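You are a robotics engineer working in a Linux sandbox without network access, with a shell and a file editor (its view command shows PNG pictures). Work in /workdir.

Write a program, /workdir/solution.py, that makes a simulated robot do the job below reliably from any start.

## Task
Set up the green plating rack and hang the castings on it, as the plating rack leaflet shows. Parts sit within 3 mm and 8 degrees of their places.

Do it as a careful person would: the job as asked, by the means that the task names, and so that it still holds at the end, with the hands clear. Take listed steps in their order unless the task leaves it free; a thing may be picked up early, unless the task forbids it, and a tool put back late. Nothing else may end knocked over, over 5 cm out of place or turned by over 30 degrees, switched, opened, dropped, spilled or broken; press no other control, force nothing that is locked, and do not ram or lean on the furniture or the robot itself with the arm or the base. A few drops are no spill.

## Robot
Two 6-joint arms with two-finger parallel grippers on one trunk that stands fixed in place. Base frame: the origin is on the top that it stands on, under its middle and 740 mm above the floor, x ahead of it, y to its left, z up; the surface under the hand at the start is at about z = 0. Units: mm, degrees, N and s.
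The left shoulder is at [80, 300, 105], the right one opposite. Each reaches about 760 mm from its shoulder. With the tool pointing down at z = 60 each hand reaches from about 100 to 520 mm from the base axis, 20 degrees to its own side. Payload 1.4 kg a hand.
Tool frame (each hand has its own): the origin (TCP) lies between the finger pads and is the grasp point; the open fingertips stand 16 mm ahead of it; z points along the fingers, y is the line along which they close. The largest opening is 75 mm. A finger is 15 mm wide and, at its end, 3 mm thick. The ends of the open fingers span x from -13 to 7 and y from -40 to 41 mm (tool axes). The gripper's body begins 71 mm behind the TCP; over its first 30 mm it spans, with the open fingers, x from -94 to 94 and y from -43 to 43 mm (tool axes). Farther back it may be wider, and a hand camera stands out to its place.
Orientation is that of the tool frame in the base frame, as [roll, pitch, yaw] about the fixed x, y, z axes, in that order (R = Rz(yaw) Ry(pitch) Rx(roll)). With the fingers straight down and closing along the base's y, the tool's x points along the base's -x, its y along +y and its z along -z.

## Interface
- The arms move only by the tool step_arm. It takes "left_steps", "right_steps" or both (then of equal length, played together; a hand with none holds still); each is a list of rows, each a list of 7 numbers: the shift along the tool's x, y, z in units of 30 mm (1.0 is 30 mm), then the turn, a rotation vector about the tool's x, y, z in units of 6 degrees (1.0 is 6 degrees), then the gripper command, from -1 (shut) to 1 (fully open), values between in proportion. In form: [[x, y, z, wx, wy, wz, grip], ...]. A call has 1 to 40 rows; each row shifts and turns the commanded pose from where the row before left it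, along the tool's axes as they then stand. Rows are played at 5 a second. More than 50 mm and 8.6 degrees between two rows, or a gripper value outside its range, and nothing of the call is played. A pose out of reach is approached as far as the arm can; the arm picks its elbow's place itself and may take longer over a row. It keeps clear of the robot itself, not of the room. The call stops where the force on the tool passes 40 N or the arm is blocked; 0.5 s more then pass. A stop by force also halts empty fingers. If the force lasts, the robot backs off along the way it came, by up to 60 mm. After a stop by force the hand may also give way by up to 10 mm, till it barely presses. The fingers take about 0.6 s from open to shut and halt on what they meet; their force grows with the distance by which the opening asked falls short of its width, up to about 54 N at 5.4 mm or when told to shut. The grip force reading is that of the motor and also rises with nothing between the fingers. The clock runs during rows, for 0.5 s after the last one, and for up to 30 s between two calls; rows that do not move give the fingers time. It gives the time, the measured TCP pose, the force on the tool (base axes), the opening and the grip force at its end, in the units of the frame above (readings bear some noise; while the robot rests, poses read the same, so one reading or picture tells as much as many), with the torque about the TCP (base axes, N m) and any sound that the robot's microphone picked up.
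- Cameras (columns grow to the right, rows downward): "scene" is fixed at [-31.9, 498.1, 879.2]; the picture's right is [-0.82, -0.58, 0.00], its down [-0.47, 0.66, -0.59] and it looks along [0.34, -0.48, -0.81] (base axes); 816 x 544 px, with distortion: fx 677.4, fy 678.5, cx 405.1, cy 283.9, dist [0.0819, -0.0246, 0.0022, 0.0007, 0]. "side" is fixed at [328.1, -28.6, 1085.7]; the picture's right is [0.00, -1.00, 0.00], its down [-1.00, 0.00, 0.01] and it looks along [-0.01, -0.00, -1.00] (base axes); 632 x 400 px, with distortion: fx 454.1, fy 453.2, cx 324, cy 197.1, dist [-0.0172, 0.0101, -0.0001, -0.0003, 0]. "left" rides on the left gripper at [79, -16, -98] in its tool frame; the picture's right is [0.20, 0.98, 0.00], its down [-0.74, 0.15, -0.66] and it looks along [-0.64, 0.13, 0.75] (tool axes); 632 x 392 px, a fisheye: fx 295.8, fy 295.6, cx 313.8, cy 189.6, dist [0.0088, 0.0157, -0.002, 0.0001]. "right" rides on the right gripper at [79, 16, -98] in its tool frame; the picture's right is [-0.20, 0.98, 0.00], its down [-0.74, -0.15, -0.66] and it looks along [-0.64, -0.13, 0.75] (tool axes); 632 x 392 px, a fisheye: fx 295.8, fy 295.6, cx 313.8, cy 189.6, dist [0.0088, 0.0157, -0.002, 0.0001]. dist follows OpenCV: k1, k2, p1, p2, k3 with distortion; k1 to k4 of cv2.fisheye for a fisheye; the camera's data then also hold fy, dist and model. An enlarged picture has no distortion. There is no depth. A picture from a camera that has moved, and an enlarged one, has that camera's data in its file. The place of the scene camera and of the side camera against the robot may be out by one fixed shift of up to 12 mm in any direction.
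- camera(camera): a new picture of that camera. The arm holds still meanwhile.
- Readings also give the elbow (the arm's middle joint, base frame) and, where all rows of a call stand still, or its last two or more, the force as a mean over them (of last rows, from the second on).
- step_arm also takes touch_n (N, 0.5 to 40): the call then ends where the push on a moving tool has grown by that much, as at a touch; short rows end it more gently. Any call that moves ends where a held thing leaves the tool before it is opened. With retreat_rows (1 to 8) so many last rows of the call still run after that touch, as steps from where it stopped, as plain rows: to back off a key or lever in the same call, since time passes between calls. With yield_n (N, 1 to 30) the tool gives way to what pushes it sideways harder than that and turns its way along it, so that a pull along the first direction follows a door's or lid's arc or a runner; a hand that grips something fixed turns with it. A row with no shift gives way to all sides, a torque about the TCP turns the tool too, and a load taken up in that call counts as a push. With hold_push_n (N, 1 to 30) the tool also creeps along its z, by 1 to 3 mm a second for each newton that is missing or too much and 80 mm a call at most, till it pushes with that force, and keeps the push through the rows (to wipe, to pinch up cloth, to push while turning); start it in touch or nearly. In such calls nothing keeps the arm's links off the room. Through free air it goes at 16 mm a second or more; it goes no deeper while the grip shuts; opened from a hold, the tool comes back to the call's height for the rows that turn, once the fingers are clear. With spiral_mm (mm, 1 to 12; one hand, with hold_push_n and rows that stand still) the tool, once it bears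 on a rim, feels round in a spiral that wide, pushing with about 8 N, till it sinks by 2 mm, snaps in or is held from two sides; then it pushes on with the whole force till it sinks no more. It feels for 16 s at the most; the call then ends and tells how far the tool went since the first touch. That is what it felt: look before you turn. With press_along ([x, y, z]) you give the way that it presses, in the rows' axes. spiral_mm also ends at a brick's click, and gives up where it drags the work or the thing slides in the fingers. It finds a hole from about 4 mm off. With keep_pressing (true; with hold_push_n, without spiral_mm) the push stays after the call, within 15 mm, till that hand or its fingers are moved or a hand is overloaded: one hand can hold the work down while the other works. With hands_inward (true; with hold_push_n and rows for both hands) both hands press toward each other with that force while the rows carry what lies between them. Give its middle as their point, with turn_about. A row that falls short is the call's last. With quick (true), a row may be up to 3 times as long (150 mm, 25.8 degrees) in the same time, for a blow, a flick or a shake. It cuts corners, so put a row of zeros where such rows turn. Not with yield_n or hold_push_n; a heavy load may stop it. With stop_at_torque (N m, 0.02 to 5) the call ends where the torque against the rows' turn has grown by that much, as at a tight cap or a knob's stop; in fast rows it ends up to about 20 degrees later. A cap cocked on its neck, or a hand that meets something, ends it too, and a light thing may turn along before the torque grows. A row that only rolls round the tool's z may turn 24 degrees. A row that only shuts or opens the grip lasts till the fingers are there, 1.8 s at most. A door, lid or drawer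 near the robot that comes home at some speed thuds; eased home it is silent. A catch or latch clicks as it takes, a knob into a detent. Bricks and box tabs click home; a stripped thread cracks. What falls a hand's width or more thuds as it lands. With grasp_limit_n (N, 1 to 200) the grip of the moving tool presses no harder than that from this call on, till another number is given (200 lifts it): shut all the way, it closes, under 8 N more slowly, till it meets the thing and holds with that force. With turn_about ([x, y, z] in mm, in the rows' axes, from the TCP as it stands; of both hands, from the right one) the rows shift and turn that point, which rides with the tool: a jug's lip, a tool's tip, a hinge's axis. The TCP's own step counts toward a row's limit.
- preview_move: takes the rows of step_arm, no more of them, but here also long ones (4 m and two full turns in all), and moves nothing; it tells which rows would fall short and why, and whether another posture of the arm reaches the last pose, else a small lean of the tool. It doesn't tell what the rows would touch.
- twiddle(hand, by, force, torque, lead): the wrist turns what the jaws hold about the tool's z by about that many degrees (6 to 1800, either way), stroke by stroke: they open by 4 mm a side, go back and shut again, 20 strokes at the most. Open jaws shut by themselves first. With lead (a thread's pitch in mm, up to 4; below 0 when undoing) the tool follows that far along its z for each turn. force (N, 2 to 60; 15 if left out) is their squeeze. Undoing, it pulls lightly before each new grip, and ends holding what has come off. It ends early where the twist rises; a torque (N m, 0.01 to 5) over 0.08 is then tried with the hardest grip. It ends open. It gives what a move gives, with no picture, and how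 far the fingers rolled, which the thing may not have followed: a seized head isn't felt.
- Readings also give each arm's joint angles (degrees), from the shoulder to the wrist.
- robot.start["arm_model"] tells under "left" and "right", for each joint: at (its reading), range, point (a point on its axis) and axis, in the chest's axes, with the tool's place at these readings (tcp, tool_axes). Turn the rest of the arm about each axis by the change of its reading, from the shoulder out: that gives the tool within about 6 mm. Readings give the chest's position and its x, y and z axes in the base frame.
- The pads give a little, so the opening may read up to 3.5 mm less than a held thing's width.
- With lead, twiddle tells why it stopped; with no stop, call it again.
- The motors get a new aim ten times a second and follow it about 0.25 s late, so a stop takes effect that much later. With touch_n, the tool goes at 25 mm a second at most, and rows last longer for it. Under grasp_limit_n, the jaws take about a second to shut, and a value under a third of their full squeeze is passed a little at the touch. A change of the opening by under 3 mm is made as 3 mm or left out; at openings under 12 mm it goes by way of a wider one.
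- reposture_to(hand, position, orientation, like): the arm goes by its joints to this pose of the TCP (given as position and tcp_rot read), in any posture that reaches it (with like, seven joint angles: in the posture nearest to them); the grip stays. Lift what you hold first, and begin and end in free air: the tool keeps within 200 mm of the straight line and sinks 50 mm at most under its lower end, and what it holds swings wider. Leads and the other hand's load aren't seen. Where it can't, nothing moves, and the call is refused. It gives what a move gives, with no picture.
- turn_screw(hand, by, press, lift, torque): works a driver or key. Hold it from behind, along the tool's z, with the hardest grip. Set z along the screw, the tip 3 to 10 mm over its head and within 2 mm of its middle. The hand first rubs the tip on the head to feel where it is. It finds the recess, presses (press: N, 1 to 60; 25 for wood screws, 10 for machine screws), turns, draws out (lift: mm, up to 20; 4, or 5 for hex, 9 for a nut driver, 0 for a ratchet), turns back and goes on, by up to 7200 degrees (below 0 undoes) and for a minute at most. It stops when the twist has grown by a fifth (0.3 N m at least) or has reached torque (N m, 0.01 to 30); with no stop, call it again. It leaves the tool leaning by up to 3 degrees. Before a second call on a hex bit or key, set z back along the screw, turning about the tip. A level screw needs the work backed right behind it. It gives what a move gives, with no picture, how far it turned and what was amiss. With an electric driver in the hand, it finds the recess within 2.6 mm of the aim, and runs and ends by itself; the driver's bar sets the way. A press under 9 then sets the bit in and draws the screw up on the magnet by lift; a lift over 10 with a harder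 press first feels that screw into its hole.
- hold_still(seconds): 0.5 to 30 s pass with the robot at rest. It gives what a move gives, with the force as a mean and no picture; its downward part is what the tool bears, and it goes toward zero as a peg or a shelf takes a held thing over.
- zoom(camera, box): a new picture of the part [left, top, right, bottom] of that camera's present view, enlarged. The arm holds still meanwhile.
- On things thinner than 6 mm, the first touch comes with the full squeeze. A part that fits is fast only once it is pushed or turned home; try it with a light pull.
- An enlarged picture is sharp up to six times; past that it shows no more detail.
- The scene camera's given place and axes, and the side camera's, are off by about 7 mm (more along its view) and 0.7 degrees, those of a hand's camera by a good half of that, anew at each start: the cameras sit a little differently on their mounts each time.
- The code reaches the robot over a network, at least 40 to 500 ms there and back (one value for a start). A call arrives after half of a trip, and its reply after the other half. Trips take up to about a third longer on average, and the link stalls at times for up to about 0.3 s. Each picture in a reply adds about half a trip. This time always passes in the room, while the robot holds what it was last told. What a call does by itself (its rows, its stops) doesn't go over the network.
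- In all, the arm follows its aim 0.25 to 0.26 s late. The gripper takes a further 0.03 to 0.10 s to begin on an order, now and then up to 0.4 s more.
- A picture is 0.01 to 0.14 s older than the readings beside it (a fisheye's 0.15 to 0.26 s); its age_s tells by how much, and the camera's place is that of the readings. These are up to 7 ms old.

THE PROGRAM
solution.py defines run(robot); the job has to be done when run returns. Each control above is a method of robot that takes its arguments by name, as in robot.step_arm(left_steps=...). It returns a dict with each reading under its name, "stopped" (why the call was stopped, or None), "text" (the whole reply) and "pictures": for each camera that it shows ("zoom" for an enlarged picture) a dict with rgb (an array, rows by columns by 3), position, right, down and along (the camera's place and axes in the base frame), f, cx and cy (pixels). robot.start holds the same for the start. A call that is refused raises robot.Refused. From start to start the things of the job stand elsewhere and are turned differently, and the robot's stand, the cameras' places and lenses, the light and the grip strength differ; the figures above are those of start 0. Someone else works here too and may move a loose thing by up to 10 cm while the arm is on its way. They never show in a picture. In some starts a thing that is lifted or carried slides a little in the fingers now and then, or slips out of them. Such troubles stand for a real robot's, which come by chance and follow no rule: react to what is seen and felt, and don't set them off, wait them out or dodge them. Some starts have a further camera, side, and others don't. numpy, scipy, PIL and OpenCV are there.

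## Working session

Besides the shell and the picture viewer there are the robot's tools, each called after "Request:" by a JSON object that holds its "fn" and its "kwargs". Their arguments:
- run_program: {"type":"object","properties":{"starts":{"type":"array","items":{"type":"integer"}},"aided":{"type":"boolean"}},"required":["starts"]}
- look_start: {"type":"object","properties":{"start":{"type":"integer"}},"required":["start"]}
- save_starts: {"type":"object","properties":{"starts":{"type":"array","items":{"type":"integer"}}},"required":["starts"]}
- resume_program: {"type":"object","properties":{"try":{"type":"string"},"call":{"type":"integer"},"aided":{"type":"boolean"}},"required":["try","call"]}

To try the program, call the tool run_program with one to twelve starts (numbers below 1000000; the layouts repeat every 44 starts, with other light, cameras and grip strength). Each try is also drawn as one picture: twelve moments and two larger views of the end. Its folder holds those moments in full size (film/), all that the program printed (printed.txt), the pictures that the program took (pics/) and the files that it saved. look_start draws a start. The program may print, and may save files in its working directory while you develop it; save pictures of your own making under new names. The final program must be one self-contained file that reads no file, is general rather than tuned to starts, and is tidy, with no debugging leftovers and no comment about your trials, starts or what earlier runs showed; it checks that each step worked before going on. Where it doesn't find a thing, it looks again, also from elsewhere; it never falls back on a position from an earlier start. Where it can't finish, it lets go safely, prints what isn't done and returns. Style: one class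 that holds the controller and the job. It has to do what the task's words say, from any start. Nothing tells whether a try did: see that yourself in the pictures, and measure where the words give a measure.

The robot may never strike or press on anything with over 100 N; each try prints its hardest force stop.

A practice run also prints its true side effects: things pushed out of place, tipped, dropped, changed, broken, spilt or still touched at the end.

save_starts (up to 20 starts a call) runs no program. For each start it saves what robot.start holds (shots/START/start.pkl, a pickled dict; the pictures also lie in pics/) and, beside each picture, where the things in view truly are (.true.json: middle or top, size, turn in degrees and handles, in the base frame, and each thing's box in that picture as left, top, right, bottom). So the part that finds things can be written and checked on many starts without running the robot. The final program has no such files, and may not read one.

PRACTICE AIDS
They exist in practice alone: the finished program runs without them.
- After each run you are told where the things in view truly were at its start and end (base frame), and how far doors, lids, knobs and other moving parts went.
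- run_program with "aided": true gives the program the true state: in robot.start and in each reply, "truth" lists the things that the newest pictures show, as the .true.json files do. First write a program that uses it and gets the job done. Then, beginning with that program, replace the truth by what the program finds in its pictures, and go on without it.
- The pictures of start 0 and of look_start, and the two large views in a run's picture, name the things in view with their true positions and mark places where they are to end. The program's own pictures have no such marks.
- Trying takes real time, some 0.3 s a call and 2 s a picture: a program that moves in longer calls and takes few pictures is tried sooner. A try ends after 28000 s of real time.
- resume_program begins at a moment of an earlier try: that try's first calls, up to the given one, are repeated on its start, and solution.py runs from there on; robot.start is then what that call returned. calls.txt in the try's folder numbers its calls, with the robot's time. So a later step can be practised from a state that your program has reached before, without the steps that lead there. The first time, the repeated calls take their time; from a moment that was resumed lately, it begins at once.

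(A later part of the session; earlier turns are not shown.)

```bash
cd /workdir && for s in 577 585; do grep "INSTEP\|ARRIVED\|PRINT\|text\|  -> " runs/082_start$s/log.txt | cut -d']' -f2- | cut -c1-170 | uniq -c; done; python3 wrap.py; ./mk.sh final; python3 chk.py; cp solution.py old/final_083.py; cp -r src old/src_083; diff solution.py old/final_076.py
```

```text
      1    -> left [443. 406.   9.] grasp [  -0.  -62.   13. -120.  120.   15.] via (array([170., -80.,   9.]), 120) 12.6
      6    INSTEP left False
      1    INSTEP left True
      1    ARRIVED [ 0.86 -1.65  1.75]
      1    -> left [171. -82.   9.] grasp [  0.  59.  14. 126. 126.  -2.] via False 7.8
      8    INSTEP left False
      1    INSTEP left True
      1    ARRIVED [ 0.2   0.34 -1.91]
      1    -> left [254. 342.   9.] grasp [  0.  -1.  14. 127. 127.   0.] via (array([485., 360.,   9.]), 90) 8.4
     10    INSTEP left False
      1    INSTEP left True
      1    ARRIVED [-0.02  0.42  0.42]
      1    -> left [486. 360.   9.] grasp [ -0.  62.  13. 120. 120. -15.] via False 5.5
     12    INSTEP left False
      1    INSTEP left True
      1    ARRIVED [ 2.79 -2.58  1.03]
      1    -> left [388. 257.   9.] grasp [   0.   31.   14.  127. -127.    0.] via (array([215., 240.,   9.]), -60) 47.8
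     14    INSTEP left False
      1    INSTEP left True
      1    ARRIVED [-0.37 -0.67  0.14]
      1    -> right [215. 240.   9.] grasp [  -0.  -64.   13. -114.  114.   24.] via (array([ 215., -120.,    9.]), 0) 13.3
     16    INSTEP right False
      1    INSTEP right True
      1    ARRIVED [-0.22 -0.27  0.32]
      1    -> right [ 215. -119.    9.] grasp [  -0.  -42.   11. -104.  104.   38.] via False 8.4
     17    INSTEP right False
      1    ARRIVED [ 0.4   3.17 14.47]
      1    INSTEP right False
      1    INSTEP right True
      1    -> left [382. 225.   9.] grasp [ -0.  62.  13. 120. 120. -15.] via False 4.4
      6    INSTEP left False
      1    INSTEP left True
      1    ARRIVED [ 1.01 -0.89  0.67]
      1    -> left [309. 284.   9.] grasp [  0.  -1.  14. 127. 127.   0.] via (array([170.,   0.,   9.]), 0) 5.3
      8    INSTEP left False
      1    INSTEP left True
      1    ARRIVED [-0.39 -0.18 -0.31]
      1    -> right [170.   0.   9.] grasp [  -0.  -64.   13. -114.  114.   24.] via False 3.1
     10    INSTEP right False
      1    INSTEP right True
      1    ARRIVED [-0.04  1.98 -0.82]
      1    -> left [308. 356.   9.] grasp [  0.  -1.  14. 127. 127.   0.] via (array([260., 160.,   9.]), -60) 12.0
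     12    INSTEP left False
      1    INSTEP left True
      1    ARRIVED [-0.37 -0.87  0.59]
      1    -> right [259. 160.   9.] grasp [  -0.  -42.   11. -104.  104.   38.] via False 9.5
     14    INSTEP right False
      1    INSTEP right True
      1    ARRIVED [-0.09 -0.1   0.76]
2691 solution.py
undefined set() unused set()
{'setback'} unused {'_'}
6d5
< import contextlib
1043,1044c1042
<                 self.take_as_aim(arm, arm.q)
<                 self.busy = None
---
>                 arm.in_step, self.busy = False, None
1111,1117d1108
<     @staticmethod
<     def take_as_aim(arm, q, doubt=6.):
<         """Notes that the arm's command is at these joint readings, to within `doubt` mm."""
<         arm.aim, arm.in_step, arm.lag = q, doubt == 0, np.r_[arm.lag[:-3], 0, 0, 0]
<         arm.lag_cov[-3:], arm.lag_cov[:, -3:] = 0, 0
<         arm.lag_cov[-3:, -3:] = doubt ** 2 * np.eye(3)
< 
1122c1113
<         aim = np.clip(arm.q, LOWEST + .5, HIGHEST - .5)
---
>         aim, doubt = np.clip(arm.q, LOWEST + .5, HIGHEST - .5), 0.
1125c1116
<         with contextlib.suppress(self.robot.Refused):  # it is in a narrow place, and asks again at its next move
---
>         try:
1128c1119,1125
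<             self.take_as_aim(arm, aim, 0.)
---
>         except self.robot.Refused:
>             if arm.in_step:
>                 return
>             doubt = 6.
>         arm.aim, arm.in_step, arm.lag = aim, True, np.r_[arm.lag[:-3], 0, 0, 0]
>         arm.lag_cov[-3:], arm.lag_cov[:, -3:] = 0, 0
>         arm.lag_cov[-3:, -3:] = doubt ** 2 * np.eye(3)
1160c1157
<         """The distances from these balls to the balls `others`, the table, the walls, the clutter and each thing."""
---
>         """The distances from these balls to the table, the walls, the clutter, the balls `others` and each thing."""
1164,1166c1161,1163
<         gaps = [(cdist(balls[:, :3], others[:, :3]) - balls[:, 3:] - others[:, 3]).min(initial=enough),
<                 (balls[:, 2] - balls[:, 3]).min(), (sides - balls[:, 3]).min(),
<                 *(self.clutter_gap(balls, sheer) for sheer in range(1 + cautious))]
---
>         gaps = [(balls[:, 2] - balls[:, 3]).min(), (sides - balls[:, 3]).min(),
>                 *(self.clutter_gap(balls, sheer) for sheer in range(1 + cautious)),
>                 (cdist(balls[:, :3], others[:, :3]) - balls[:, 3:] - others[:, 3]).min(initial=enough)]
1189,1192c1186
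<         idle = self.other(arm)
<         if self.gaps_at(arm, goal, self.body_balls(idle, idle.q, self.tool_pose(idle), idle.opening, 0), False)[0] < 4:
<             return None
<         others = self.robot_balls([idle])
---
>         others = self.robot_balls([self.other(arm)])
1241,1242c1235
<             room = self.room_for(arm, self.tool_pose(arm, goal))
<             self.attempt(self.park, self.other(arm), -50 * arm.side, room, False)
---
>             self.attempt(self.park, self.other(arm), -50 * arm.side, None, False)
1247,1253c1240
<         for _ in range(8):  # rows go astray over a long way while the command is not known
<             self.get_in_step(arm)
<             if not arm.in_step and path:
<                 share = 40 / max(40, norm((path[0] - arm.q) * REACH))
<                 self.drive(arm, [arm.q + share * (path[0] - arm.q)], 15., free=False)
<                 path = path[int(share):]
<         self.drive(arm, path or [goal], 24. if arm.held else 36.)
---
>         self.drive(arm, path, 24. if arm.held else 36.)
1819d1805
<         self.take_as_aim(arm, arm.q)
```

Request:
{"fn": "run_program", "kwargs": {"starts": [588,589,590,591,592,593,594,595,596,597,598,599]}}

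```text
start 588: the program ran to its end; ended at 1398 s after 646 calls; force stops 0; side effects: none; picture: runs/083_start588/film.png
truly, at the start (base frame, mm): plating rack frame middle [390.0, 40.0, 108.0], turned -90.0 degrees; pronged bar middle [230.0, 204.0, 9.0], turned 0.0 degrees; pronged bar middle [309.0, 288.0, 9.0], turned -1.0 degrees; pronged bar middle [410.0, 351.0, 9.0], turned 172.0 degrees; cast ring middle [160.0, -48.0, 12.0], turned -150.0 degrees; cast ring middle [465.0, -129.0, 12.0], turned 75.0 degrees; cast ring middle [483.0, -225.0, 12.0], turned 118.0 degrees; cast ring middle [315.0, -290.0, 12.0], turned 31.0 degrees; cast medium hoop middle [290.0, -197.0, 20.0], turned -90.0 degrees; cast medium hoop middle [330.0, -197.0, 20.0], turned -90.0 degrees; cast medium hoop middle [370.0, -197.0, 20.0], turned -90.0 degrees; cast medium hoop middle [410.0, -197.0, 20.0], turned -90.0 degrees; cast large hoop middle [290.0, -141.0, 23.0], turned -90.0 degrees; cast large hoop middle [330.0, -141.0, 23.0], turned -90.0 degrees; cast large hoop middle [370.0, -141.0, 23.0], turned -90.0 degrees; cast large hoop middle [410.0, -141.0, 23.0], turned -90.0 degrees
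truly, at the end (base frame, mm): plating rack frame middle [390.0, 40.0, 108.0], turned -90.0 degrees; pronged bar middle [319.0, 41.0, 71.0], turned -90.0 degrees; pronged bar middle [409.0, 41.0, 171.0], turned -90.0 degrees; pronged bar middle [364.0, 41.0, 121.0], turned -90.0 degrees; cast ring middle [407.0, 119.0, 155.0], turned -90.0 degrees; cast ring middle [407.0, -38.0, 155.0], turned 86.0 degrees; cast ring middle [407.0, 15.0, 155.0], turned 90.0 degrees; cast ring middle [406.0, 66.0, 155.0], turned 90.0 degrees; cast medium hoop middle [361.0, 119.0, 101.0], turned -90.0 degrees; cast medium hoop middle [360.0, 67.0, 101.0], turned -90.0 degrees; cast medium hoop middle [362.0, 15.0, 101.0], turned -89.0 degrees; cast medium hoop middle [363.0, -37.0, 101.0], turned -90.0 degrees; cast large hoop middle [316.0, 119.0, 48.0], turned -89.0 degrees; cast large hoop middle [317.0, -38.0, 48.0], turned -91.0 degrees; cast large hoop middle [316.0, 67.0, 49.0], turned -90.0 degrees; cast large hoop middle [317.0, 15.0, 48.0], turned -90.0 degrees
the right arm stopped: stopped in row 9 (right hand): the held thing left the tool; the commanded pose is now the measured one

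start 589: the program ran to its end; ended at 1478 s after 635 calls; force stops 0; side effects: none; picture: runs/083_start589/film.png
truly, at the start (base frame, mm): plating rack frame middle [379.0, 45.0, 108.0], turned -82.0 degrees; pronged bar middle [355.0, 222.0, 9.0], turned -1.0 degrees; pronged bar middle [344.0, 280.0, 9.0], turned 7.0 degrees; pronged bar middle [383.0, 359.0, 9.0], turned 10.0 degrees; cast ring middle [435.0, -319.0, 12.0], turned -16.0 degrees; cast ring middle [113.0, -61.0, 12.0], turned 75.0 degrees; cast ring middle [116.0, 53.0, 12.0], turned -159.0 degrees; cast ring middle [148.0, -186.0, 12.0], turned -123.0 degrees; cast medium hoop middle [315.0, -189.0, 20.0], turned -91.0 degrees; cast medium hoop middle [355.0, -189.0, 20.0], turned -91.0 degrees; cast medium hoop middle [395.0, -190.0, 20.0], turned -91.0 degrees; cast medium hoop middle [435.0, -190.0, 20.0], turned -91.0 degrees; cast large hoop middle [316.0, -133.0, 23.0], turned -91.0 degrees; cast large hoop middle [356.0, -133.0, 23.0], turned -91.0 degrees; cast large hoop middle [396.0, -134.0, 23.0], turned -91.0 degrees; cast large hoop middle [436.0, -134.0, 23.0], turned -91.0 degrees
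truly, at the end (base frame, mm): plating rack frame middle [350.0, 53.0, 108.0], turned -82.0 degrees; pronged bar middle [323.0, 50.0, 121.0], turned -82.0 degrees; pronged bar middle [279.0, 44.0, 71.0], turned -82.0 degrees; pronged bar middle [368.0, 56.0, 171.0], turned -82.0 degrees; cast ring middle [369.0, 30.0, 155.0], turned -82.0 degrees; cast ring middle [362.0, 82.0, 155.0], turned -81.0 degrees; cast ring middle [355.0, 134.0, 155.0], turned 98.0 degrees; cast ring middle [376.0, -22.0, 155.0], turned -83.0 degrees; cast medium hoop middle [317.0, 75.0, 101.0], turned -82.0 degrees; cast medium hoop middle [311.0, 127.0, 101.0], turned -82.0 degrees; cast medium hoop middle [326.0, 24.0, 101.0], turned -82.0 degrees; cast medium hoop middle [333.0, -27.0, 102.0], turned -82.0 degrees; cast large hoop middle [266.0, 120.0, 48.0], turned -81.0 degrees; cast large hoop middle [280.0, 17.0, 48.0], turned -82.0 degrees; cast large hoop middle [288.0, -34.0, 48.0], turned -84.0 degrees; cast large hoop middle [274.0, 69.0, 49.0], turned -82.0 degrees
the fingers missed the hook

start 590: the program ran to its end; ended at 1561 s after 650 calls; force stops 0; side effects: none; picture: runs/083_start590/film.png
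truly, at the start (base frame, mm): plating rack frame middle [392.0, -65.0, 108.0], turned -89.0 degrees; pronged bar middle [191.0, 115.0, 9.0], turned -179.0 degrees; pronged bar middle [354.0, 169.0, 9.0], turned 3.0 degrees; pronged bar middle [307.0, 244.0, 9.0], turned -11.0 degrees; cast ring middle [412.0, -475.0, 12.0], turned -45.0 degrees; cast ring middle [461.0, -416.0, 12.0], turned 52.0 degrees; cast ring middle [280.0, -103.0, 12.0], turned 68.0 degrees; cast ring middle [245.0, -209.0, 12.0], turned 114.0 degrees; cast medium hoop middle [315.0, -294.0, 20.0], turned -94.0 degrees; cast medium hoop middle [355.0, -297.0, 20.0], turned -94.0 degrees; cast medium hoop middle [394.0, -300.0, 20.0], turned -94.0 degrees; cast medium hoop middle [434.0, -303.0, 20.0], turned -94.0 degrees; cast large hoop middle [319.0, -238.0, 23.0], turned -94.0 degrees; cast large hoop middle [359.0, -241.0, 23.0], turned -94.0 degrees; cast large hoop middle [399.0, -244.0, 23.0], turned -94.0 degrees; cast large hoop middle [439.0, -248.0, 23.0], turned -94.0 degrees
truly, at the end (base frame, mm): plating rack frame middle [392.0, -65.0, 108.0], turned -89.0 degrees; pronged bar middle [320.0, -68.0, 71.0], turned -89.0 degrees; pronged bar middle [365.0, -65.0, 121.0], turned -89.0 degrees; pronged bar middle [410.0, -66.0, 171.0], turned -89.0 degrees; cast ring middle [410.0, -143.0, 155.0], turned -88.0 degrees; cast ring middle [408.0, -40.0, 155.0], turned 91.0 degrees; cast ring middle [407.0, 13.0, 155.0], turned 92.0 degrees; cast ring middle [410.0, -92.0, 155.0], turned 93.0 degrees; cast medium hoop middle [365.0, -143.0, 101.0], turned -89.0 degrees; cast medium hoop middle [361.0, 13.0, 101.0], turned -88.0 degrees; cast medium hoop middle [363.0, -39.0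, 101.0], turned -89.0 degrees; cast medium hoop middle [364.0, -91.0, 101.0], turned -90.0 degrees; cast large hoop middle [317.0, 11.0, 48.0], turned -88.0 degrees; cast large hoop middle [317.0, -41.0, 48.0], turned 91.0 degrees; cast large hoop middle [319.0, -94.0, 49.0], turned -90.0 degrees; cast large hoop middle [319.0, -146.0, 49.0], turned -92.0 degrees

start 591: the program ran to its end; ended at 1404 s after 649 calls; force stops 0; side effects: none; picture: runs/083_start591/film.png
truly, at the start (base frame, mm): plating rack frame middle [331.0, 88.0, 108.0], turned -82.0 degrees; pronged bar middle [339.0, 264.0, 9.0], turned -2.0 degrees; pronged bar middle [300.0, 320.0, 9.0], turned 0.0 degrees; pronged bar middle [361.0, 394.0, 9.0], turned 4.0 degrees; cast ring middle [318.0, -253.0, 12.0], turned 149.0 degrees; cast ring middle [429.0, -87.0, 12.0], turned 64.0 degrees; cast ring middle [420.0, -215.0, 12.0], turned 130.0 degrees; cast ring middle [199.0, -256.0, 12.0], turned -94.0 degrees; cast medium hoop middle [240.0, -147.0, 20.0], turned -90.0 degrees; cast medium hoop middle [280.0, -147.0, 20.0], turned -90.0 degrees; cast medium hoop middle [320.0, -147.0, 20.0], turned -90.0 degrees; cast medium hoop middle [360.0, -147.0, 20.0], turned -90.0 degrees; cast large hoop middle [240.0, -91.0, 23.0], turned -90.0 degrees; cast large hoop middle [280.0, -91.0, 23.0], turned -90.0 degrees; cast large hoop middle [320.0, -91.0, 23.0], turned -90.0 degrees; cast large hoop middle [360.0, -91.0, 23.0], turned -90.0 degrees
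truly, at the end (base frame, mm): plating rack frame middle [331.0, 88.0, 108.0], turned -82.0 degrees; pronged bar middle [261.0, 78.0, 71.0], turned -82.0 degrees; pronged bar middle [350.0, 91.0, 171.0], turned -82.0 degrees; pronged bar middle [305.0, 85.0, 121.0], turned -82.0 degrees; cast ring middle [336.0, 168.0, 155.0], turned 98.0 degrees; cast ring middle [359.0, 14.0, 155.0], turned -82.0 degrees; cast ring middle [343.0, 117.0, 155.0], turned 98.0 degrees; cast ring middle [352.0, 66.0, 155.0], turned -81.0 degrees; cast medium hoop middle [315.0, 8.0, 101.0], turned -82.0 degrees; cast medium hoop middle [292.0, 162.0, 101.0], turned -81.0 degrees; cast medium hoop middle [300.0, 110.0, 101.0], turned -82.0 degrees; cast medium hoop middle [308.0, 59.0, 101.0], turned -82.0 degrees; cast large hoop middle [248.0, 156.0, 48.0], turned -80.0 degrees; cast large hoop middle [270.0, 1.0, 48.0], turned -83.0 degrees; cast large hoop middle [255.0, 104.0, 49.0], turned 99.0 degrees; cast large hoop middle [263.0, 52.0, 48.0], turned -83.0 degrees

start 592: the program ran to its end; ended at 1635 s after 685 calls; force stops 0; side effects: none; picture: runs/083_start592/film.png
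truly, at the start (base frame, mm): plating rack frame middle [386.0, 100.0, 108.0], turned -85.0 degrees; pronged bar middle [292.0, 272.0, 9.0], turned 0.0 degrees; pronged bar middle [406.0, 326.0, 9.0], turned -1.0 degrees; pronged bar middle [289.0, 395.0, 9.0], turned 7.0 degrees; cast ring middle [148.0, -107.0, 12.0], turned -19.0 degrees; cast ring middle [152.0, -39.0, 12.0], turned 30.0 degrees; cast ring middle [470.0, -89.0, 12.0], turned -61.0 degrees; cast ring middle [210.0, -75.0, 12.0], turned 96.0 degrees; cast medium hoop middle [282.0, -130.0, 20.0], turned -89.0 degrees; cast medium hoop middle [322.0, -129.0, 20.0], turned -89.0 degrees; cast medium hoop middle [362.0, -128.0, 20.0], turned -89.0 degrees; cast medium hoop middle [402.0, -128.0, 20.0], turned -89.0 degrees; cast large hoop middle [281.0, -74.0, 23.0], turned -89.0 degrees; cast large hoop middle [321.0, -73.0, 23.0], turned -89.0 degrees; cast large hoop middle [361.0, -72.0, 23.0], turned -89.0 degrees; cast large hoop middle [401.0, -72.0, 23.0], turned -89.0 degrees
truly, at the end (base frame, mm): plating rack frame middle [386.0, 100.0, 108.0], turned -85.0 degrees; pronged bar middle [359.0, 97.0, 121.0], turned -85.0 degrees; pronged bar middle [314.0, 94.0, 71.0], turned -85.0 degrees; pronged bar middle [404.0, 102.0, 171.0], turned -85.0 degrees; cast ring middle [394.0, 179.0, 155.0], turned 95.0 degrees; cast ring middle [399.0, 127.0, 155.0], turned 96.0 degrees; cast ring middle [410.0, 24.0, 155.0], turned -86.0 degrees; cast ring middle [404.0, 76.0, 155.0], turned 94.0 degrees; cast medium hoop middle [351.0, 175.0, 101.0], turned -85.0 degrees; cast medium hoop middle [356.0, 123.0, 101.0], turned -85.0 degrees; cast medium hoop middle [360.0, 71.0, 101.0], turned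 -85.0 degrees; cast medium hoop middle [365.0, 19.0, 101.0], turned -85.0 degrees; cast large hoop middle [306.0, 172.0, 48.0], turned -83.0 degrees; cast large hoop middle [320.0, 16.0, 48.0], turned -86.0 degrees; cast large hoop middle [309.0, 120.0, 49.0], turned -87.0 degrees; cast large hoop middle [316.0, 69.0, 49.0], turned -86.0 degrees

start 593: the program ran to its end; ended at 1310 s after 648 calls; force stops 0; side effects: none; picture: runs/083_start593/film.png
truly, at the start (base frame, mm): plating rack frame middle [390.0, 40.0, 108.0], turned -90.0 degrees; pronged bar middle [420.0, 209.0, 9.0], turned -5.0 degrees; pronged bar middle [307.0, 268.0, 9.0], turned -1.0 degrees; pronged bar middle [267.0, 318.0, 9.0], turned -1.0 degrees; cast ring middle [157.0, -177.0, 12.0], turned 105.0 degrees; cast ring middle [452.0, -118.0, 12.0], turned 30.0 degrees; cast ring middle [128.0, -51.0, 12.0], turned -68.0 degrees; cast ring middle [446.0, -346.0, 12.0], turned 41.0 degrees; cast medium hoop middle [308.0, -224.0, 20.0], turned -95.0 degrees; cast medium hoop middle [348.0, -227.0, 20.0], turned -95.0 degrees; cast medium hoop middle [388.0, -230.0, 20.0], turned -95.0 degrees; cast medium hoop middle [427.0, -234.0, 20.0], turned -95.0 degrees; cast large hoop middle [312.0, -168.0, 23.0], turned -95.0 degrees; cast large hoop middle [352.0, -171.0, 23.0], turned -95.0 degrees; cast large hoop middle [392.0, -175.0, 23.0], turned -95.0 degrees; cast large hoop middle [432.0, -178.0, 23.0], turned -95.0 degrees
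truly, at the end (base frame, mm): plating rack frame middle [390.0, 40.0, 108.0], turned -90.0 degrees; pronged bar middle [319.0, 40.0, 71.0], turned -90.0 degrees; pronged bar middle [364.0, 41.0, 121.0], turned -90.0 degrees; pronged bar middle [409.0, 41.0, 171.0], turned -90.0 degrees; cast ring middle [407.0, 67.0, 155.0], turned -91.0 degrees; cast ring middle [408.0, -38.0, 155.0], turned -88.0 degrees; cast ring middle [407.0, 119.0, 155.0], turned 91.0 degrees; cast ring middle [408.0, 15.0, 155.0], turned -90.0 degrees; cast medium hoop middle [363.0, 119.0, 101.0], turned -90.0 degrees; cast medium hoop middle [362.0, 67.0, 101.0], turned -90.0 degrees; cast medium hoop middle [363.0, 15.0, 101.0], turned -90.0 degrees; cast medium hoop middle [363.0, -37.0, 102.0], turned -90.0 degrees; cast large hoop middle [318.0, 118.0, 48.0], turned -88.0 degrees; cast large hoop middle [318.0, -38.0, 49.0], turned -92.0 degrees; cast large hoop middle [317.0, 66.0, 48.0], turned -90.0 degrees; cast large hoop middle [318.0, 14.0, 48.0], turned -91.0 degrees
the left hand has lost the hook

start 594: the program ran to its end; ended at 1699 s after 674 calls; force stops 0; side effects: none; picture: runs/083_start594/film.png
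truly, at the start (base frame, mm): plating rack frame middle [390.0, 40.0, 108.0], turned -90.0 degrees; pronged bar middle [270.0, 203.0, 9.0], turned -1.0 degrees; pronged bar middle [331.0, 301.0, 9.0], turned 0.0 degrees; pronged bar middle [379.0, 361.0, 9.0], turned -173.0 degrees; cast ring middle [473.0, -241.0, 12.0], turned -123.0 degrees; cast ring middle [458.0, -129.0, 12.0], turned 21.0 degrees; cast ring middle [413.0, -338.0, 12.0], turned -103.0 degrees; cast ring middle [484.0, -192.0, 12.0], turned -99.0 degrees; cast medium hoop middle [290.0, -197.0, 20.0], turned -90.0 degrees; cast medium hoop middle [330.0, -197.0, 20.0], turned -90.0 degrees; cast medium hoop middle [370.0, -197.0, 20.0], turned -90.0 degrees; cast medium hoop middle [410.0, -197.0, 20.0], turned -90.0 degrees; cast large hoop middle [290.0, -141.0, 23.0], turned -90.0 degrees; cast large hoop middle [330.0, -141.0, 23.0], turned -90.0 degrees; cast large hoop middle [370.0, -141.0, 23.0], turned -90.0 degrees; cast large hoop middle [410.0, -141.0, 23.0], turned -90.0 degrees
truly, at the end (base frame, mm): plating rack frame middle [390.0, 40.0, 108.0], turned -90.0 degrees; pronged bar middle [319.0, 41.0, 71.0], turned -90.0 degrees; pronged bar middle [364.0, 41.0, 121.0], turned -90.0 degrees; pronged bar middle [409.0, 39.0, 171.0], turned -90.0 degrees; cast ring middle [408.0, 13.0, 155.0], turned 90.0 degrees; cast ring middle [407.0, 65.0, 155.0], turned -90.0 degrees; cast ring middle [407.0, 118.0, 155.0], turned -90.0 degrees; cast ring middle [408.0, -38.0, 155.0], turned -91.0 degrees; cast medium hoop middle [362.0, 67.0, 101.0], turned -89.0 degrees; cast medium hoop middle [362.0, 119.0, 101.0], turned -89.0 degrees; cast medium hoop middle [362.0, 15.0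, 101.0], turned -89.0 degrees; cast medium hoop middle [362.0, -37.0, 101.0], turned -90.0 degrees; cast large hoop middle [316.0, 119.0, 48.0], turned -89.0 degrees; cast large hoop middle [318.0, -37.0, 49.0], turned -91.0 degrees; cast large hoop middle [317.0, 67.0, 48.0], turned -90.0 degrees; cast large hoop middle [317.0, 15.0, 49.0], turned -89.0 degrees
no clear way for the left arm

start 595: the program ran to its end; ended at 2123 s after 947 calls; force stops 0; side effects: none; picture: runs/083_start595/film.png
truly, at the start (base frame, mm): plating rack frame middle [381.0, -273.0, 108.0], turned -91.0 degrees; pronged bar middle [406.0, -105.0, 9.0], turned -6.0 degrees; pronged bar middle [367.0, -44.0, 9.0], turned -1.0 degrees; pronged bar middle [363.0, 7.0, 9.0], turned 1.0 degrees; cast ring middle [224.0, -527.0, 12.0], turned -130.0 degrees; cast ring middle [113.0, -431.0, 12.0], turned -35.0 degrees; cast ring middle [444.0, -576.0, 12.0], turned 123.0 degrees; cast ring middle [137.0, -508.0, 12.0], turned -118.0 degrees; cast medium hoop middle [290.0, -497.0, 20.0], turned -90.0 degrees; cast medium hoop middle [330.0, -497.0, 20.0], turned -90.0 degrees; cast medium hoop middle [370.0, -497.0, 20.0], turned -90.0 degrees; cast medium hoop middle [410.0, -497.0, 20.0], turned -90.0 degrees; cast large hoop middle [290.0, -441.0, 23.0], turned -90.0 degrees; cast large hoop middle [330.0, -441.0, 23.0], turned -90.0 degrees; cast large hoop middle [370.0, -441.0, 23.0], turned -90.0 degrees; cast large hoop middle [410.0, -441.0, 23.0], turned -90.0 degrees
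truly, at the end (base frame, mm): plating rack frame middle [381.0, -273.0, 108.0], turned -91.0 degrees; pronged bar middle [354.0, -272.0, 121.0], turned -91.0 degrees; pronged bar middle [309.0, -272.0, 71.0], turned -91.0 degrees; pronged bar middle [399.0, -273.0, 171.0], turned -91.0 degrees; cast ring middle [398.0, -195.0, 155.0], turned -90.0 degrees; cast ring middle [397.0, -351.0, 155.0], turned 89.0 degrees; cast ring middle [398.0, -299.0, 155.0], turned -94.0 degrees; cast ring middle [398.0, -247.0, 155.0], turned -91.0 degrees; cast medium hoop middle [354.0, -194.0, 101.0], turned -90.0 degrees; cast medium hoop middle [354.0, -246.0, 101.0], turned -91.0 degrees; cast medium hoop middle [353.0, -298.0, 101.0], turned -91.0 degrees; cast medium hoop middle [351.0, -350.0, 101.0], turned -91.0 degrees; cast large hoop middle [309.0, -194.0, 48.0], turned -89.0 degrees; cast large hoop middle [307.0, -350.0, 48.0], turned -88.0 degrees; cast large hoop middle [308.0, -245.0, 49.0], turned -90.0 degrees; cast large hoop middle [308.0, -297.0, 49.0], turned -91.0 degrees
the bar is not where it was
out of reach of the left arm
out of reach of the left arm
the hook does not go into its seat

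start 596: the program ran to its end; ended at 1290 s after 622 calls; force stops 0; side effects: none; picture: runs/083_start596/film.png
truly, at the start (base frame, mm): plating rack frame middle [390.0, 4.0, 108.0], turned -93.0 degrees; pronged bar middle [410.0, 172.0, 9.0], turned 2.0 degrees; pronged bar middle [350.0, 220.0, 9.0], turned 0.0 degrees; pronged bar middle [495.0, 292.0, 9.0], turned -166.0 degrees; cast ring middle [237.0, -324.0, 12.0], turned -1.0 degrees; cast ring middle [193.0, -170.0, 12.0], turned 120.0 degrees; cast ring middle [382.0, -408.0, 12.0], turned -93.0 degrees; cast ring middle [334.0, -410.0, 12.0], turned 120.0 degrees; cast medium hoop middle [327.0, -224.0, 20.0], turned -105.0 degrees; cast medium hoop middle [366.0, -235.0, 20.0], turned -105.0 degrees; cast medium hoop middle [404.0, -246.0, 20.0], turned -105.0 degrees; cast medium hoop middle [443.0, -256.0, 20.0], turned -105.0 degrees; cast large hoop middle [342.0, -170.0, 23.0], turned -105.0 degrees; cast large hoop middle [380.0, -181.0, 23.0], turned -105.0 degrees; cast large hoop middle [419.0, -192.0, 23.0], turned -105.0 degrees; cast large hoop middle [458.0, -202.0, 23.0], turned -105.0 degrees
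truly, at the end (base frame, mm): plating rack frame middle [390.0, 4.0, 108.0], turned -93.0 degrees; pronged bar middle [364.0, 6.0, 121.0], turned -93.0 degrees; pronged bar middle [319.0, 8.0, 71.0], turned -93.0 degrees; pronged bar middle [409.0, 2.0, 171.0], turned -93.0 degrees; cast ring middle [408.0, 28.0, 155.0], turned 87.0 degrees; cast ring middle [403.0, -76.0, 155.0], turned -95.0 degrees; cast ring middle [410.0, 80.0, 155.0], turned -94.0 degrees; cast ring middle [406.0, -24.0, 155.0], turned 86.0 degrees; cast medium hoop middle [366.0, 84.0, 101.0], turned -92.0 degrees; cast medium hoop middle [364.0, 32.0, 101.0], turned -93.0 degrees; cast medium hoop middle [361.0, -20.0, 101.0], turned -93.0 degrees; cast medium hoop middle [358.0, -72.0, 101.0], turned -93.0 degrees; cast large hoop middle [315.0, -18.0, 48.0], turned -99.0 degrees; cast large hoop middle [318.0, 35.0, 48.0], turned -93.0 degrees; cast large hoop middle [320.0, 86.0, 48.0], turned -92.0 degrees; cast large hoop middle [312.0, -70.0, 48.0], turned -94.0 degrees

start 597: the program ran to its end; ended at 1651 s after 740 calls; force stops 0; side effects: none; picture: runs/083_start597/film.png
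truly, at the start (base frame, mm): plating rack frame middle [340.0, 90.0, 108.0], turned -90.0 degrees; pronged bar middle [279.0, 262.0, 9.0], turned -1.0 degrees; pronged bar middle [268.0, 318.0, 9.0], turned -2.0 degrees; pronged bar middle [227.0, 400.0, 9.0], turned -16.0 degrees; cast ring middle [419.0, -131.0, 12.0], turned 46.0 degrees; cast ring middle [93.0, -54.0, 12.0], turned 47.0 degrees; cast ring middle [414.0, -193.0, 12.0], turned 178.0 degrees; cast ring middle [351.0, -261.0, 12.0], turned 157.0 degrees; cast medium hoop middle [217.0, -143.0, 20.0], turned -85.0 degrees; cast medium hoop middle [257.0, -139.0, 20.0], turned -85.0 degrees; cast medium hoop middle [296.0, -136.0, 20.0], turned -85.0 degrees; cast medium hoop middle [336.0, -133.0, 20.0], turned -85.0 degrees; cast large hoop middle [212.0, -87.0, 23.0], turned -85.0 degrees; cast large hoop middle [252.0, -84.0, 23.0], turned -85.0 degrees; cast large hoop middle [292.0, -80.0, 23.0], turned -85.0 degrees; cast large hoop middle [332.0, -77.0, 23.0], turned -85.0 degrees
truly, at the end (base frame, mm): plating rack frame middle [340.0, 90.0, 108.0], turned -90.0 degrees; pronged bar middle [269.0, 91.0, 71.0], turned -90.0 degrees; pronged bar middle [359.0, 91.0, 171.0], turned -90.0 degrees; pronged bar middle [314.0, 91.0, 121.0], turned -90.0 degrees; cast ring middle [357.0, 13.0, 155.0], turned -88.0 degrees; cast ring middle [356.0, 169.0, 155.0], turned -89.0 degrees; cast ring middle [357.0, 65.0, 155.0], turned 92.0 degrees; cast ring middle [357.0, 117.0, 155.0], turned 90.0 degrees; cast medium hoop middle [312.0, 13.0, 101.0], turned -114.0 degrees; cast medium hoop middle [312.0, 65.0, 101.0], turned -90.0 degrees; cast medium hoop middle [312.0, 169.0, 101.0],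 turned -90.0 degrees; cast medium hoop middle [312.0, 117.0, 101.0], turned -90.0 degrees; cast large hoop middle [267.0, 169.0, 48.0], turned -87.0 degrees; cast large hoop middle [267.0, 13.0, 48.0], turned -92.0 degrees; cast large hoop middle [268.0, 117.0, 49.0], turned -90.0 degrees; cast large hoop middle [267.0, 65.0, 48.0], turned -90.0 degrees
the medium hoop is not where it was

start 598: the program ran to its end; ended at 1381 s after 641 calls; force stops 0; side effects: none; picture: runs/083_start598/film.png
truly, at the start (base frame, mm): plating rack frame middle [387.0, 33.0, 108.0], turned -85.0 degrees; pronged bar middle [333.0, 203.0, 9.0], turned 3.0 degrees; pronged bar middle [352.0, 259.0, 9.0], turned 3.0 degrees; pronged bar middle [241.0, 356.0, 9.0], turned -10.0 degrees; cast ring middle [237.0, -336.0, 12.0], turned 43.0 degrees; cast ring middle [131.0, -155.0, 12.0], turned 53.0 degrees; cast ring middle [458.0, -152.0, 12.0], turned 135.0 degrees; cast ring middle [189.0, -234.0, 12.0], turned -36.0 degrees; cast medium hoop middle [257.0, -222.0, 20.0], turned -94.0 degrees; cast medium hoop middle [297.0, -225.0, 20.0], turned -94.0 degrees; cast medium hoop middle [337.0, -227.0, 20.0], turned -94.0 degrees; cast medium hoop middle [377.0, -230.0, 20.0], turned -94.0 degrees; cast large hoop middle [261.0, -166.0, 23.0], turned -94.0 degrees; cast large hoop middle [301.0, -169.0, 23.0], turned -94.0 degrees; cast large hoop middle [341.0, -172.0, 23.0], turned -94.0 degrees; cast large hoop middle [381.0, -174.0, 23.0], turned -94.0 degrees
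truly, at the end (base frame, mm): plating rack frame middle [387.0, 33.0, 108.0], turned -85.0 degrees; pronged bar middle [316.0, 28.0, 71.0], turned -85.0 degrees; pronged bar middle [361.0, 32.0, 121.0], turned -85.0 degrees; pronged bar middle [406.0, 34.0, 171.0], turned -85.0 degrees; cast ring middle [402.0, 60.0, 155.0], turned 94.0 degrees; cast ring middle [407.0, 9.0, 155.0], turned -86.0 degrees; cast ring middle [412.0, -44.0, 155.0], turned 93.0 degrees; cast ring middle [397.0, 112.0, 155.0], turned 94.0 degrees; cast medium hoop middle [366.0, -46.0, 101.0], turned 92.0 degrees; cast medium hoop middle [358.0, 58.0, 101.0], turned -85.0 degrees; cast medium hoop middle [351.0, 109.0, 101.0], turned -85.0 degrees; cast medium hoop middle [363.0, 6.0, 101.0], turned -85.0 degrees; cast large hoop middle [309.0, 105.0, 49.0], turned -84.0 degrees; cast large hoop middle [323.0, -50.0, 49.0], turned -87.0 degrees; cast large hoop middle [312.0, 53.0, 48.0], turned -85.0 degrees; cast large hoop middle [316.0, 2.0, 49.0], turned -84.0 degrees

start 599: the program ran to its end; ended at 1312 s after 915 calls; force stops 0; side effects: none; picture: runs/083_start599/film.png
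truly, at the start (base frame, mm): plating rack frame middle [404.0, 41.0, 108.0], turned 92.0 degrees; pronged bar middle [300.0, 217.0, 9.0], turned 2.0 degrees; pronged bar middle [303.0, 276.0, 9.0], turned -1.0 degrees; pronged bar middle [432.0, 355.0, 9.0], turned 2.0 degrees; cast ring middle [236.0, -54.0, 12.0], turned 134.0 degrees; cast ring middle [473.0, -137.0, 12.0], turned -180.0 degrees; cast ring middle [440.0, -305.0, 12.0], turned 119.0 degrees; cast ring middle [265.0, -95.0, 12.0], turned 122.0 degrees; cast medium hoop middle [300.0, -206.0, 20.0], turned -90.0 degrees; cast medium hoop middle [340.0, -206.0, 20.0], turned -90.0 degrees; cast medium hoop middle [380.0, -205.0, 20.0], turned -90.0 degrees; cast medium hoop middle [420.0, -205.0, 20.0], turned -90.0 degrees; cast large hoop middle [300.0, -150.0, 23.0], turned -90.0 degrees; cast large hoop middle [340.0, -150.0, 23.0], turned -90.0 degrees; cast large hoop middle [380.0, -149.0, 23.0], turned -90.0 degrees; cast large hoop middle [420.0, -149.0, 23.0], turned -90.0 degrees
truly, at the end (base frame, mm): plating rack frame middle [404.0, 41.0, 108.0], turned 92.0 degrees; pronged bar middle [430.0, 41.0, 121.0], turned 92.0 degrees; pronged bar middle [385.0, 41.0, 171.0], turned 92.0 degrees; pronged bar middle [475.0, 43.0, 71.0], turned 92.0 degrees; cast ring middle [236.0, -54.0, 12.0], turned 134.0 degrees; cast ring middle [473.0, -137.0, 12.0], turned -180.0 degrees; cast ring middle [440.0, -305.0, 12.0], turned 119.0 degrees; cast ring middle [265.0, -95.0, 12.0], turned 122.0 degrees; cast medium hoop middle [300.0, -206.0, 20.0], turned -90.0 degrees; cast medium hoop middle [340.0, -206.0, 20.0], turned -90.0 degrees; cast medium hoop middle [380.0, -205.0, 20.0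], turned -90.0 degrees; cast medium hoop middle [420.0, -205.0, 20.0], turned -90.0 degrees; cast large hoop middle [300.0, -150.0, 23.0], turned -90.0 degrees; cast large hoop middle [340.0, -150.0, 23.0], turned -90.0 degrees; cast large hoop middle [380.0, -149.0, 23.0], turned -90.0 degrees; cast large hoop middle [420.0, -149.0, 23.0], turned -90.0 degrees
the bar has shifted in the right hand
no ring can be taken
no ring can be taken
no ring can be taken
no ring can be taken
no ring can be taken
no ring can be taken
no ring can be taken
no ring can be taken
no ring can be taken
no ring can be taken
no ring can be taken
no ring can be taken
no medium hoop can be taken
no medium hoop can be taken
no medium hoop can be taken
no medium hoop can be taken
no medium hoop can be taken
no medium hoop can be taken
no medium hoop can be taken
no medium hoop can be taken
no medium hoop can be taken
no medium hoop can be taken
no medium hoop can be taken
no medium hoop can be taken
no large hoop can be taken
no large hoop can be taken
no large hoop can be taken
no large hoop can be taken
no large hoop can be taken
no large hoop can be taken
no large hoop can be taken
no large hoop can be taken
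no large hoop can be taken
no large hoop can be taken
no large hoop can be taken
no large hoop can be taken
something is in the way to the hook
not done: a ring is missing from the rack
not done: a ring is missing from the rack
not done: a ring is missing from the rack
not done: a ring is missing from the rack
not done: a medium hoop is missing from the rack
not done: a medium hoop is missing from the rack
not done: a medium hoop is missing from the rack
not done: a medium hoop is missing from the rack
not done: a large hoop is missing from the rack
not done: a large hoop is missing from the rack
not done: a large hoop is missing from the rack
not done: a large hoop is missing from the rack
```

```bash
cd /workdir && python3 hk.py 083 2>&1 | sort; cat ck.py | cut -c1-250; python3 ck.py 83.597 7 8 9 10
```

```text
588 side 1.4mm yaw-1 s0.8 side 1.6mm yaw1 s0.9
589 side 1.0mm yaw5 s0.8 side 0.9mm yaw0 s0.9
590 scene 1.9mm yaw0 s0.8 scene 1.6mm yaw0 s0.7
591 side 1.1mm yaw5 s0.8 side 1.1mm yaw1 s0.9
592 side 1.2mm yaw-0 s0.8 side 1.4mm yaw-0 s1.0
593 side 0.9mm yaw5 s0.8 side 0.8mm yaw1 s0.9
594 scene 1.5mm yaw-1 s0.9 scene 1.3mm yaw-1 s0.8
595 side 1.0mm yaw-1 s0.9 side 1.3mm yaw-2 s0.8
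596 side 1.1mm yaw0 s0.9 side 1.2mm yaw-0 s0.9
597 side 1.1mm yaw4 s0.8 side 1.1mm yaw-1 s0.9
598 side 1.0mm yaw-0 s0.9 side 0.8mm yaw0 s1.0
599 side 1.1mm yaw0 s0.8 side 0.9mm yaw-0 s0.7
"""ck.py RUN.START [seat numbers]: measures castings in the last fixed-camera pictures; montage of given seats"""
from v import *
r,s=sys.argv[1].split('.');d=f'runs/{int(r):03d}_start{s}'
P=sorted(glob.glob(d+'/pics/*_zoom.json'),key=lambda s:-int(s.split('/')[-1].split('_')[0]));got={}
for p in P[:40]:
    J=json.load(open(p));c='scene' if abs(J['position'][1])>250 else 'side'
    if J['position'][2]>650 and c not in got and 1000<J['f']<2600: got[c]=mkview(dict(J,rgb=np.ascontiguousarray(cv2.imread(p[:-5]+'.png')[...,::-1])))
ims=[]
for c,v in got.items():
    f=best_fit(v,SHAPES['frame'],rack_guesses(v),[9,9,9,.7,.7,4],v.hidden)
    for n in map(int,sys.argv[2:]):
        st=seats()[n];sh=SHAPES[st.kind];h=fit(v,sh,f.pose@st.pose,spread([2,1,.5,1,4,8]),v.hidden,(5,4,3,3));t=twist(inv(f.pose@st.pose)@h.pose)
        print(c,n,st.kind,(f.pose@st.pose)[:3,3].round(),t.round(1),round(h.score,2))
        s2=Bag(**vars(sh));ims.append(over(v,[(s2,f.pose@st.pose)],300,txt=f'{c} {n}'))
show(ims,len(sys.argv)-2)
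side 7 medium hoop [320. 157. 103.] [ 0.   0.5  0.  -0.  -0.   0.1] 0.81
side 8 medium hoop [320. 105. 103.] [ 0.6  0.3  0.  -0.   0.1  0.1] 0.86
side 9 medium hoop [319.  53. 103.] [ 0.6  0.5  0.   0.1 -0.5 -0.2] 0.83
side 10 medium hoop [319.   1. 103.] [ 0.2  0.6 -0.  -0.1 -2.  -0.7] 0.82
scene 7 medium hoop [316. 148. 104.] [-0.2  0.5 -0.1  0.2 -2.8 -0.6] 0.84
scene 8 medium hoop [316.  96. 104.] [ 0.2  0.6 -0.1  0.  -2.8 -0.5] 0.78
scene 9 medium hoop [316.  44. 104.] [ 0.4  0.6 -0.1  0.  -2.3  1. ] 0.76
scene 10 medium hoop [315.  -8. 104.] [ 0.   0.5 -0.1 -0.1 -2.8  0.4] 0.77
```

View /workdir/m.png

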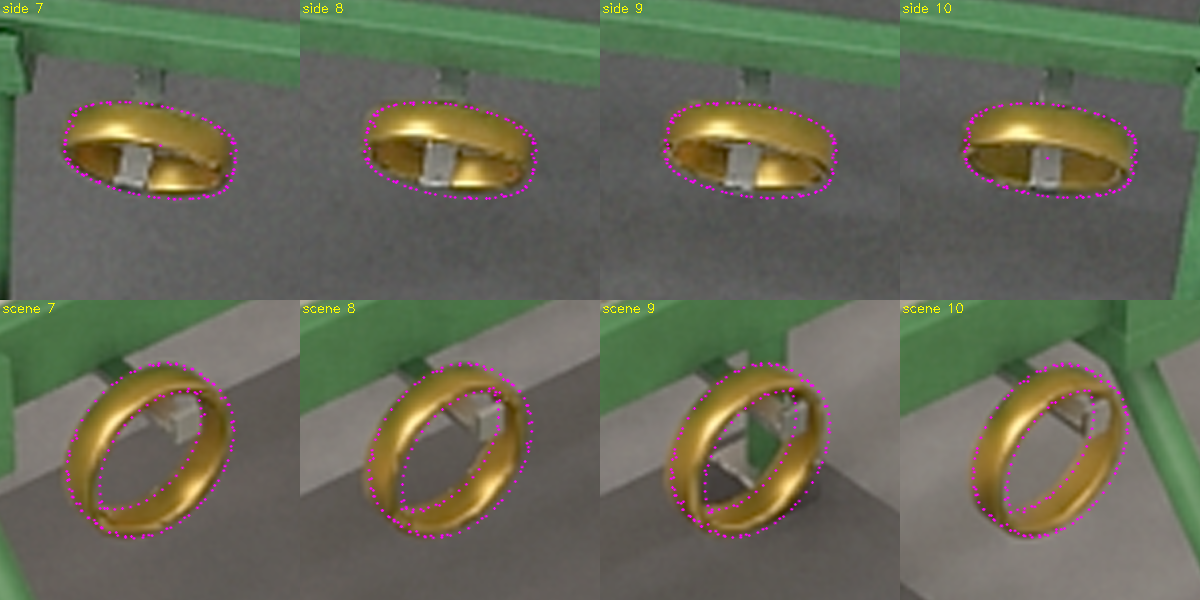

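View /workdir/runs/083_start599/film.png

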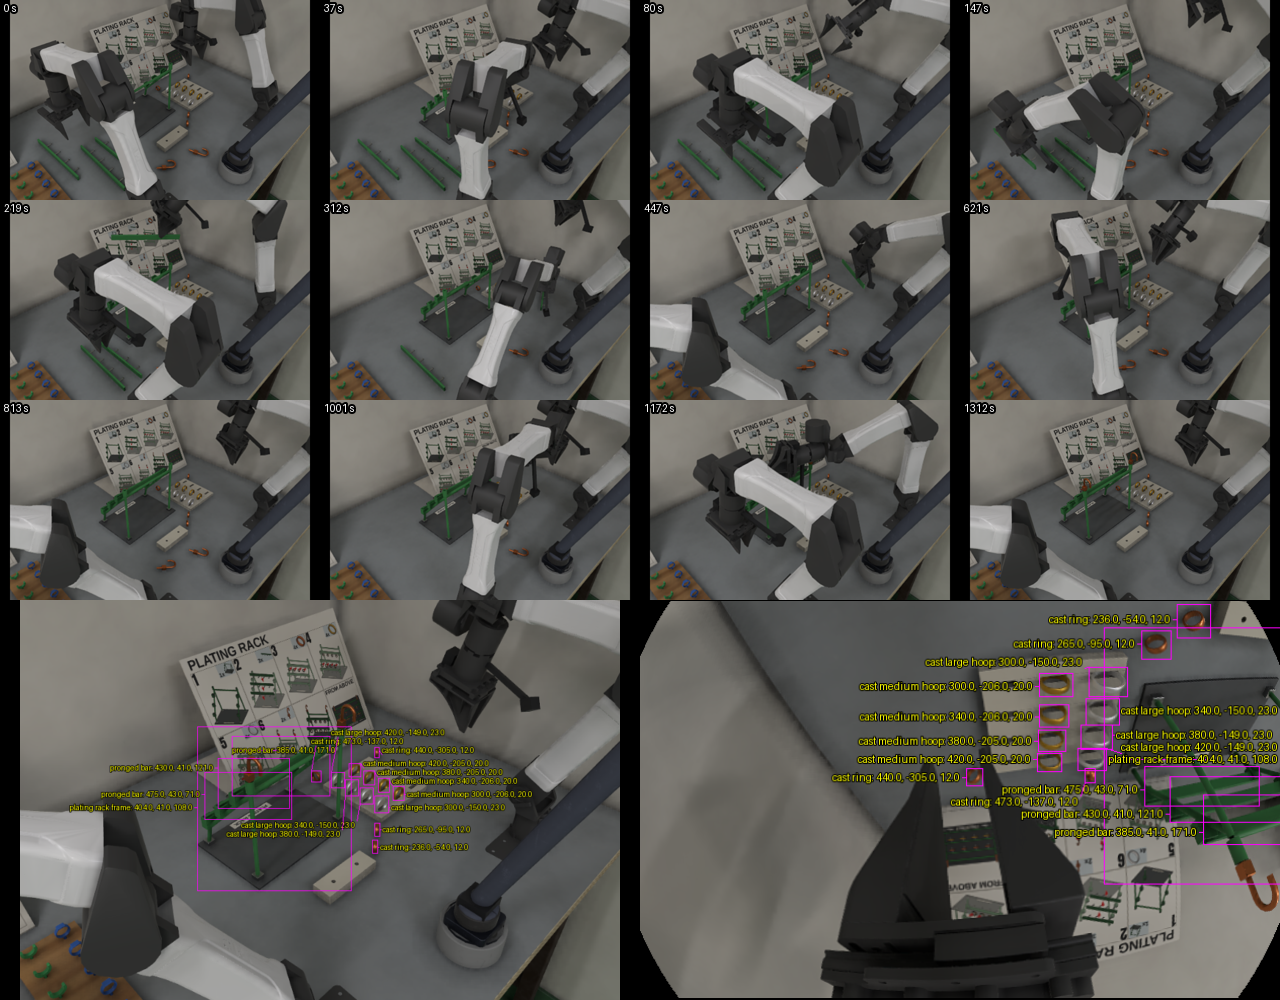

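```bash
cd /workdir && grep -n "^def grasp" -A12 src/p3.py | cut -c1-130; grep -n "^def likenesses" -A10 src/p3.py| cut -c1-130; grep -n "^def casting_grasps\|^GRASPS\|^SHIFTING\|^RADIUS" -A3 src/p*.py | cut -c1-140 | head -30; grep -n "RADIUS\[kind\]" src/p3.py | cut -c1-150; ls -d runs/*_start27 runs/*_start71 runs/*_start159 runs/*_start203 2>/dev/null | tr '\n' ' '; ls runs/075*/
```

```text
48:def grasp(at, tilt, pad_x, pad_z, width, cost, askew=np.eye(4)):
49-    """A tool pose in a part's frame: down on to `at`, tilted toward its x, with that spot of the pads on it.
50-
51-    Fingers that come `askew` turn the part square with them as they close; `righting` is that turn in the tool's frame.
52-    """
53-    tool = frame(ry=180 - tilt) @ frame(-pad_x, 0, -pad_z)
54-    return Bag(pose=at @ askew @ tool, width=width, cost=cost, righting=inv(tool) @ askew @ tool)
55-
56-
57-def righted(way):
58-    return Bag(pose=way.pose @ inv(way.righting), width=way.width)
59-
60-
--
73:def grasps(kind):
74-    if kind in RADIUS:
75-        deep = {'ring': (.5, 11), 'medium hoop': (1, 12), 'large hoop': (0, 11.8)}[kind]
76-        ways = [(tilt, *deep) for tilt in (45, 39, 32, 54, 20, 5, -15)]
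77-        ways += [(62, -2.3, 13.7), (70, -1.5, 14.2), (80, -.5, 14), (90, 1, 13.7)]
78-        return [grasp(np.eye(4), *way, 2 * RADIUS[kind], abs(way[0] - 43) / 10) for way in ways]
79-    if kind == 'bar':
80-        ways = [(60, 14), (60, 24), (60, 2), (55, -12), (45, 14), (45, 25), (45, 34), (30, 34), (35, 40), (25, 45),
81-                (15, 49)]
82-        from_above = [grasp(frame(0, end * along, max(1.5, tilt / 2 - 20), rz=-90 * end), tilt, 1, 12, 6,
83-                            abs(tilt - 14) / 15 + (60 - along) / 15) for along, tilt in ways for end in (1, -1)]
84-        return from_above + [grasp(frame(0, end * along, ry=-90) @ frame(rz=-90 * end), tilt, 1, 14, 18,
85-                                   abs(tilt - 10) / 15 + 3 - along / 20)
141:def likenesses(kind):
142-    """The turns that leave a part as it is."""
143-    if kind not in RADIUS:
144-        return np.eye(4)[None]
145-    return np.array([frame(rz=flip) @ frame(rx=roll) for flip in (0, 180) for roll in range(0, 360, 9)])
146-
147-
148-PARTS = ['bar', *RADIUS, 'hook']
149-GRASPS = {kind: grasps(kind) for kind in PARTS}
150-TURNING_GRASPS = [grasp(frame(z=2, rz=way), tilt, 1.5, 12, 11.8, abs(tilt - 45) / 15)
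151-                  for tilt in (45, 35, 60) for way in (0, 90, -90, 180)]
src/p1.py:72:RADIUS = {'ring': 11.7, 'medium hoop': 15., 'large hoop': 18.}
src/p1.py-73-WALL = 2.3
src/p1.py-74-
src/p1.py-75-
--
src/p3.py:149:GRASPS = {kind: grasps(kind) for kind in PARTS}
src/p3.py-150-TURNING_GRASPS = [grasp(frame(z=2, rz=way), tilt, 1.5, 12, 11.8, abs(tilt - 45) / 15)
src/p3.py-151-                  for tilt in (45, 35, 60) for way in (0, 90, -90, 180)]
src/p3.py:152:SHIFTING_GRASPS = {kind: GRASPS[kind] + shifting_grasps(kind) for kind in PARTS}
src/p3.py-153-LIKENESSES = {kind: likenesses(kind) for kind in PARTS}
src/p3.py-154-TRAY_SLOTS = [(kind, frame(x, y, 5 + RADIUS[kind])) for kind, y in (('medium hoop', -3.8), ('large hoop', 52.2))
src/p3.py-155-              for x in (-60, -20, 20, 60)]
26:        return [frame(z=RADIUS[kind]), frame(z=3.5, ry=90)]
41:    around = [frame(*pose[:2, 3], rz=yaw) @ frame(x=RADIUS[kind] - 2) for yaw in range(0, 360, 15)]
78:        return [grasp(np.eye(4), *way, 2 * RADIUS[kind], abs(way[0] - 43) / 10) for way in ways]
94:        return ([grasp(frame(z=RADIUS[kind] - 2, rz=90), tilt, 1, 12.5, 7, 2) for tilt in (0, 30, -25)]
95:                + [grasp(frame(z=RADIUS[kind] - 4, rz=90), 0, 0, 11.5, 7, 16 + abs(lean) / 5,
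98:                + [grasp(np.eye(4), -32, .5, 11, 2 * RADIUS[kind], 3)])
154:TRAY_SLOTS = [(kind, frame(x, y, 5 + RADIUS[kind])) for kind, y in (('medium hoop', -3.8), ('large hoop', 52.2))
runs/034_start27 runs/075_start27 calls.txt
dbg.pkl
film
film.png
log.txt
obs0000.pkl
pics
printed.txt
solution.py
```

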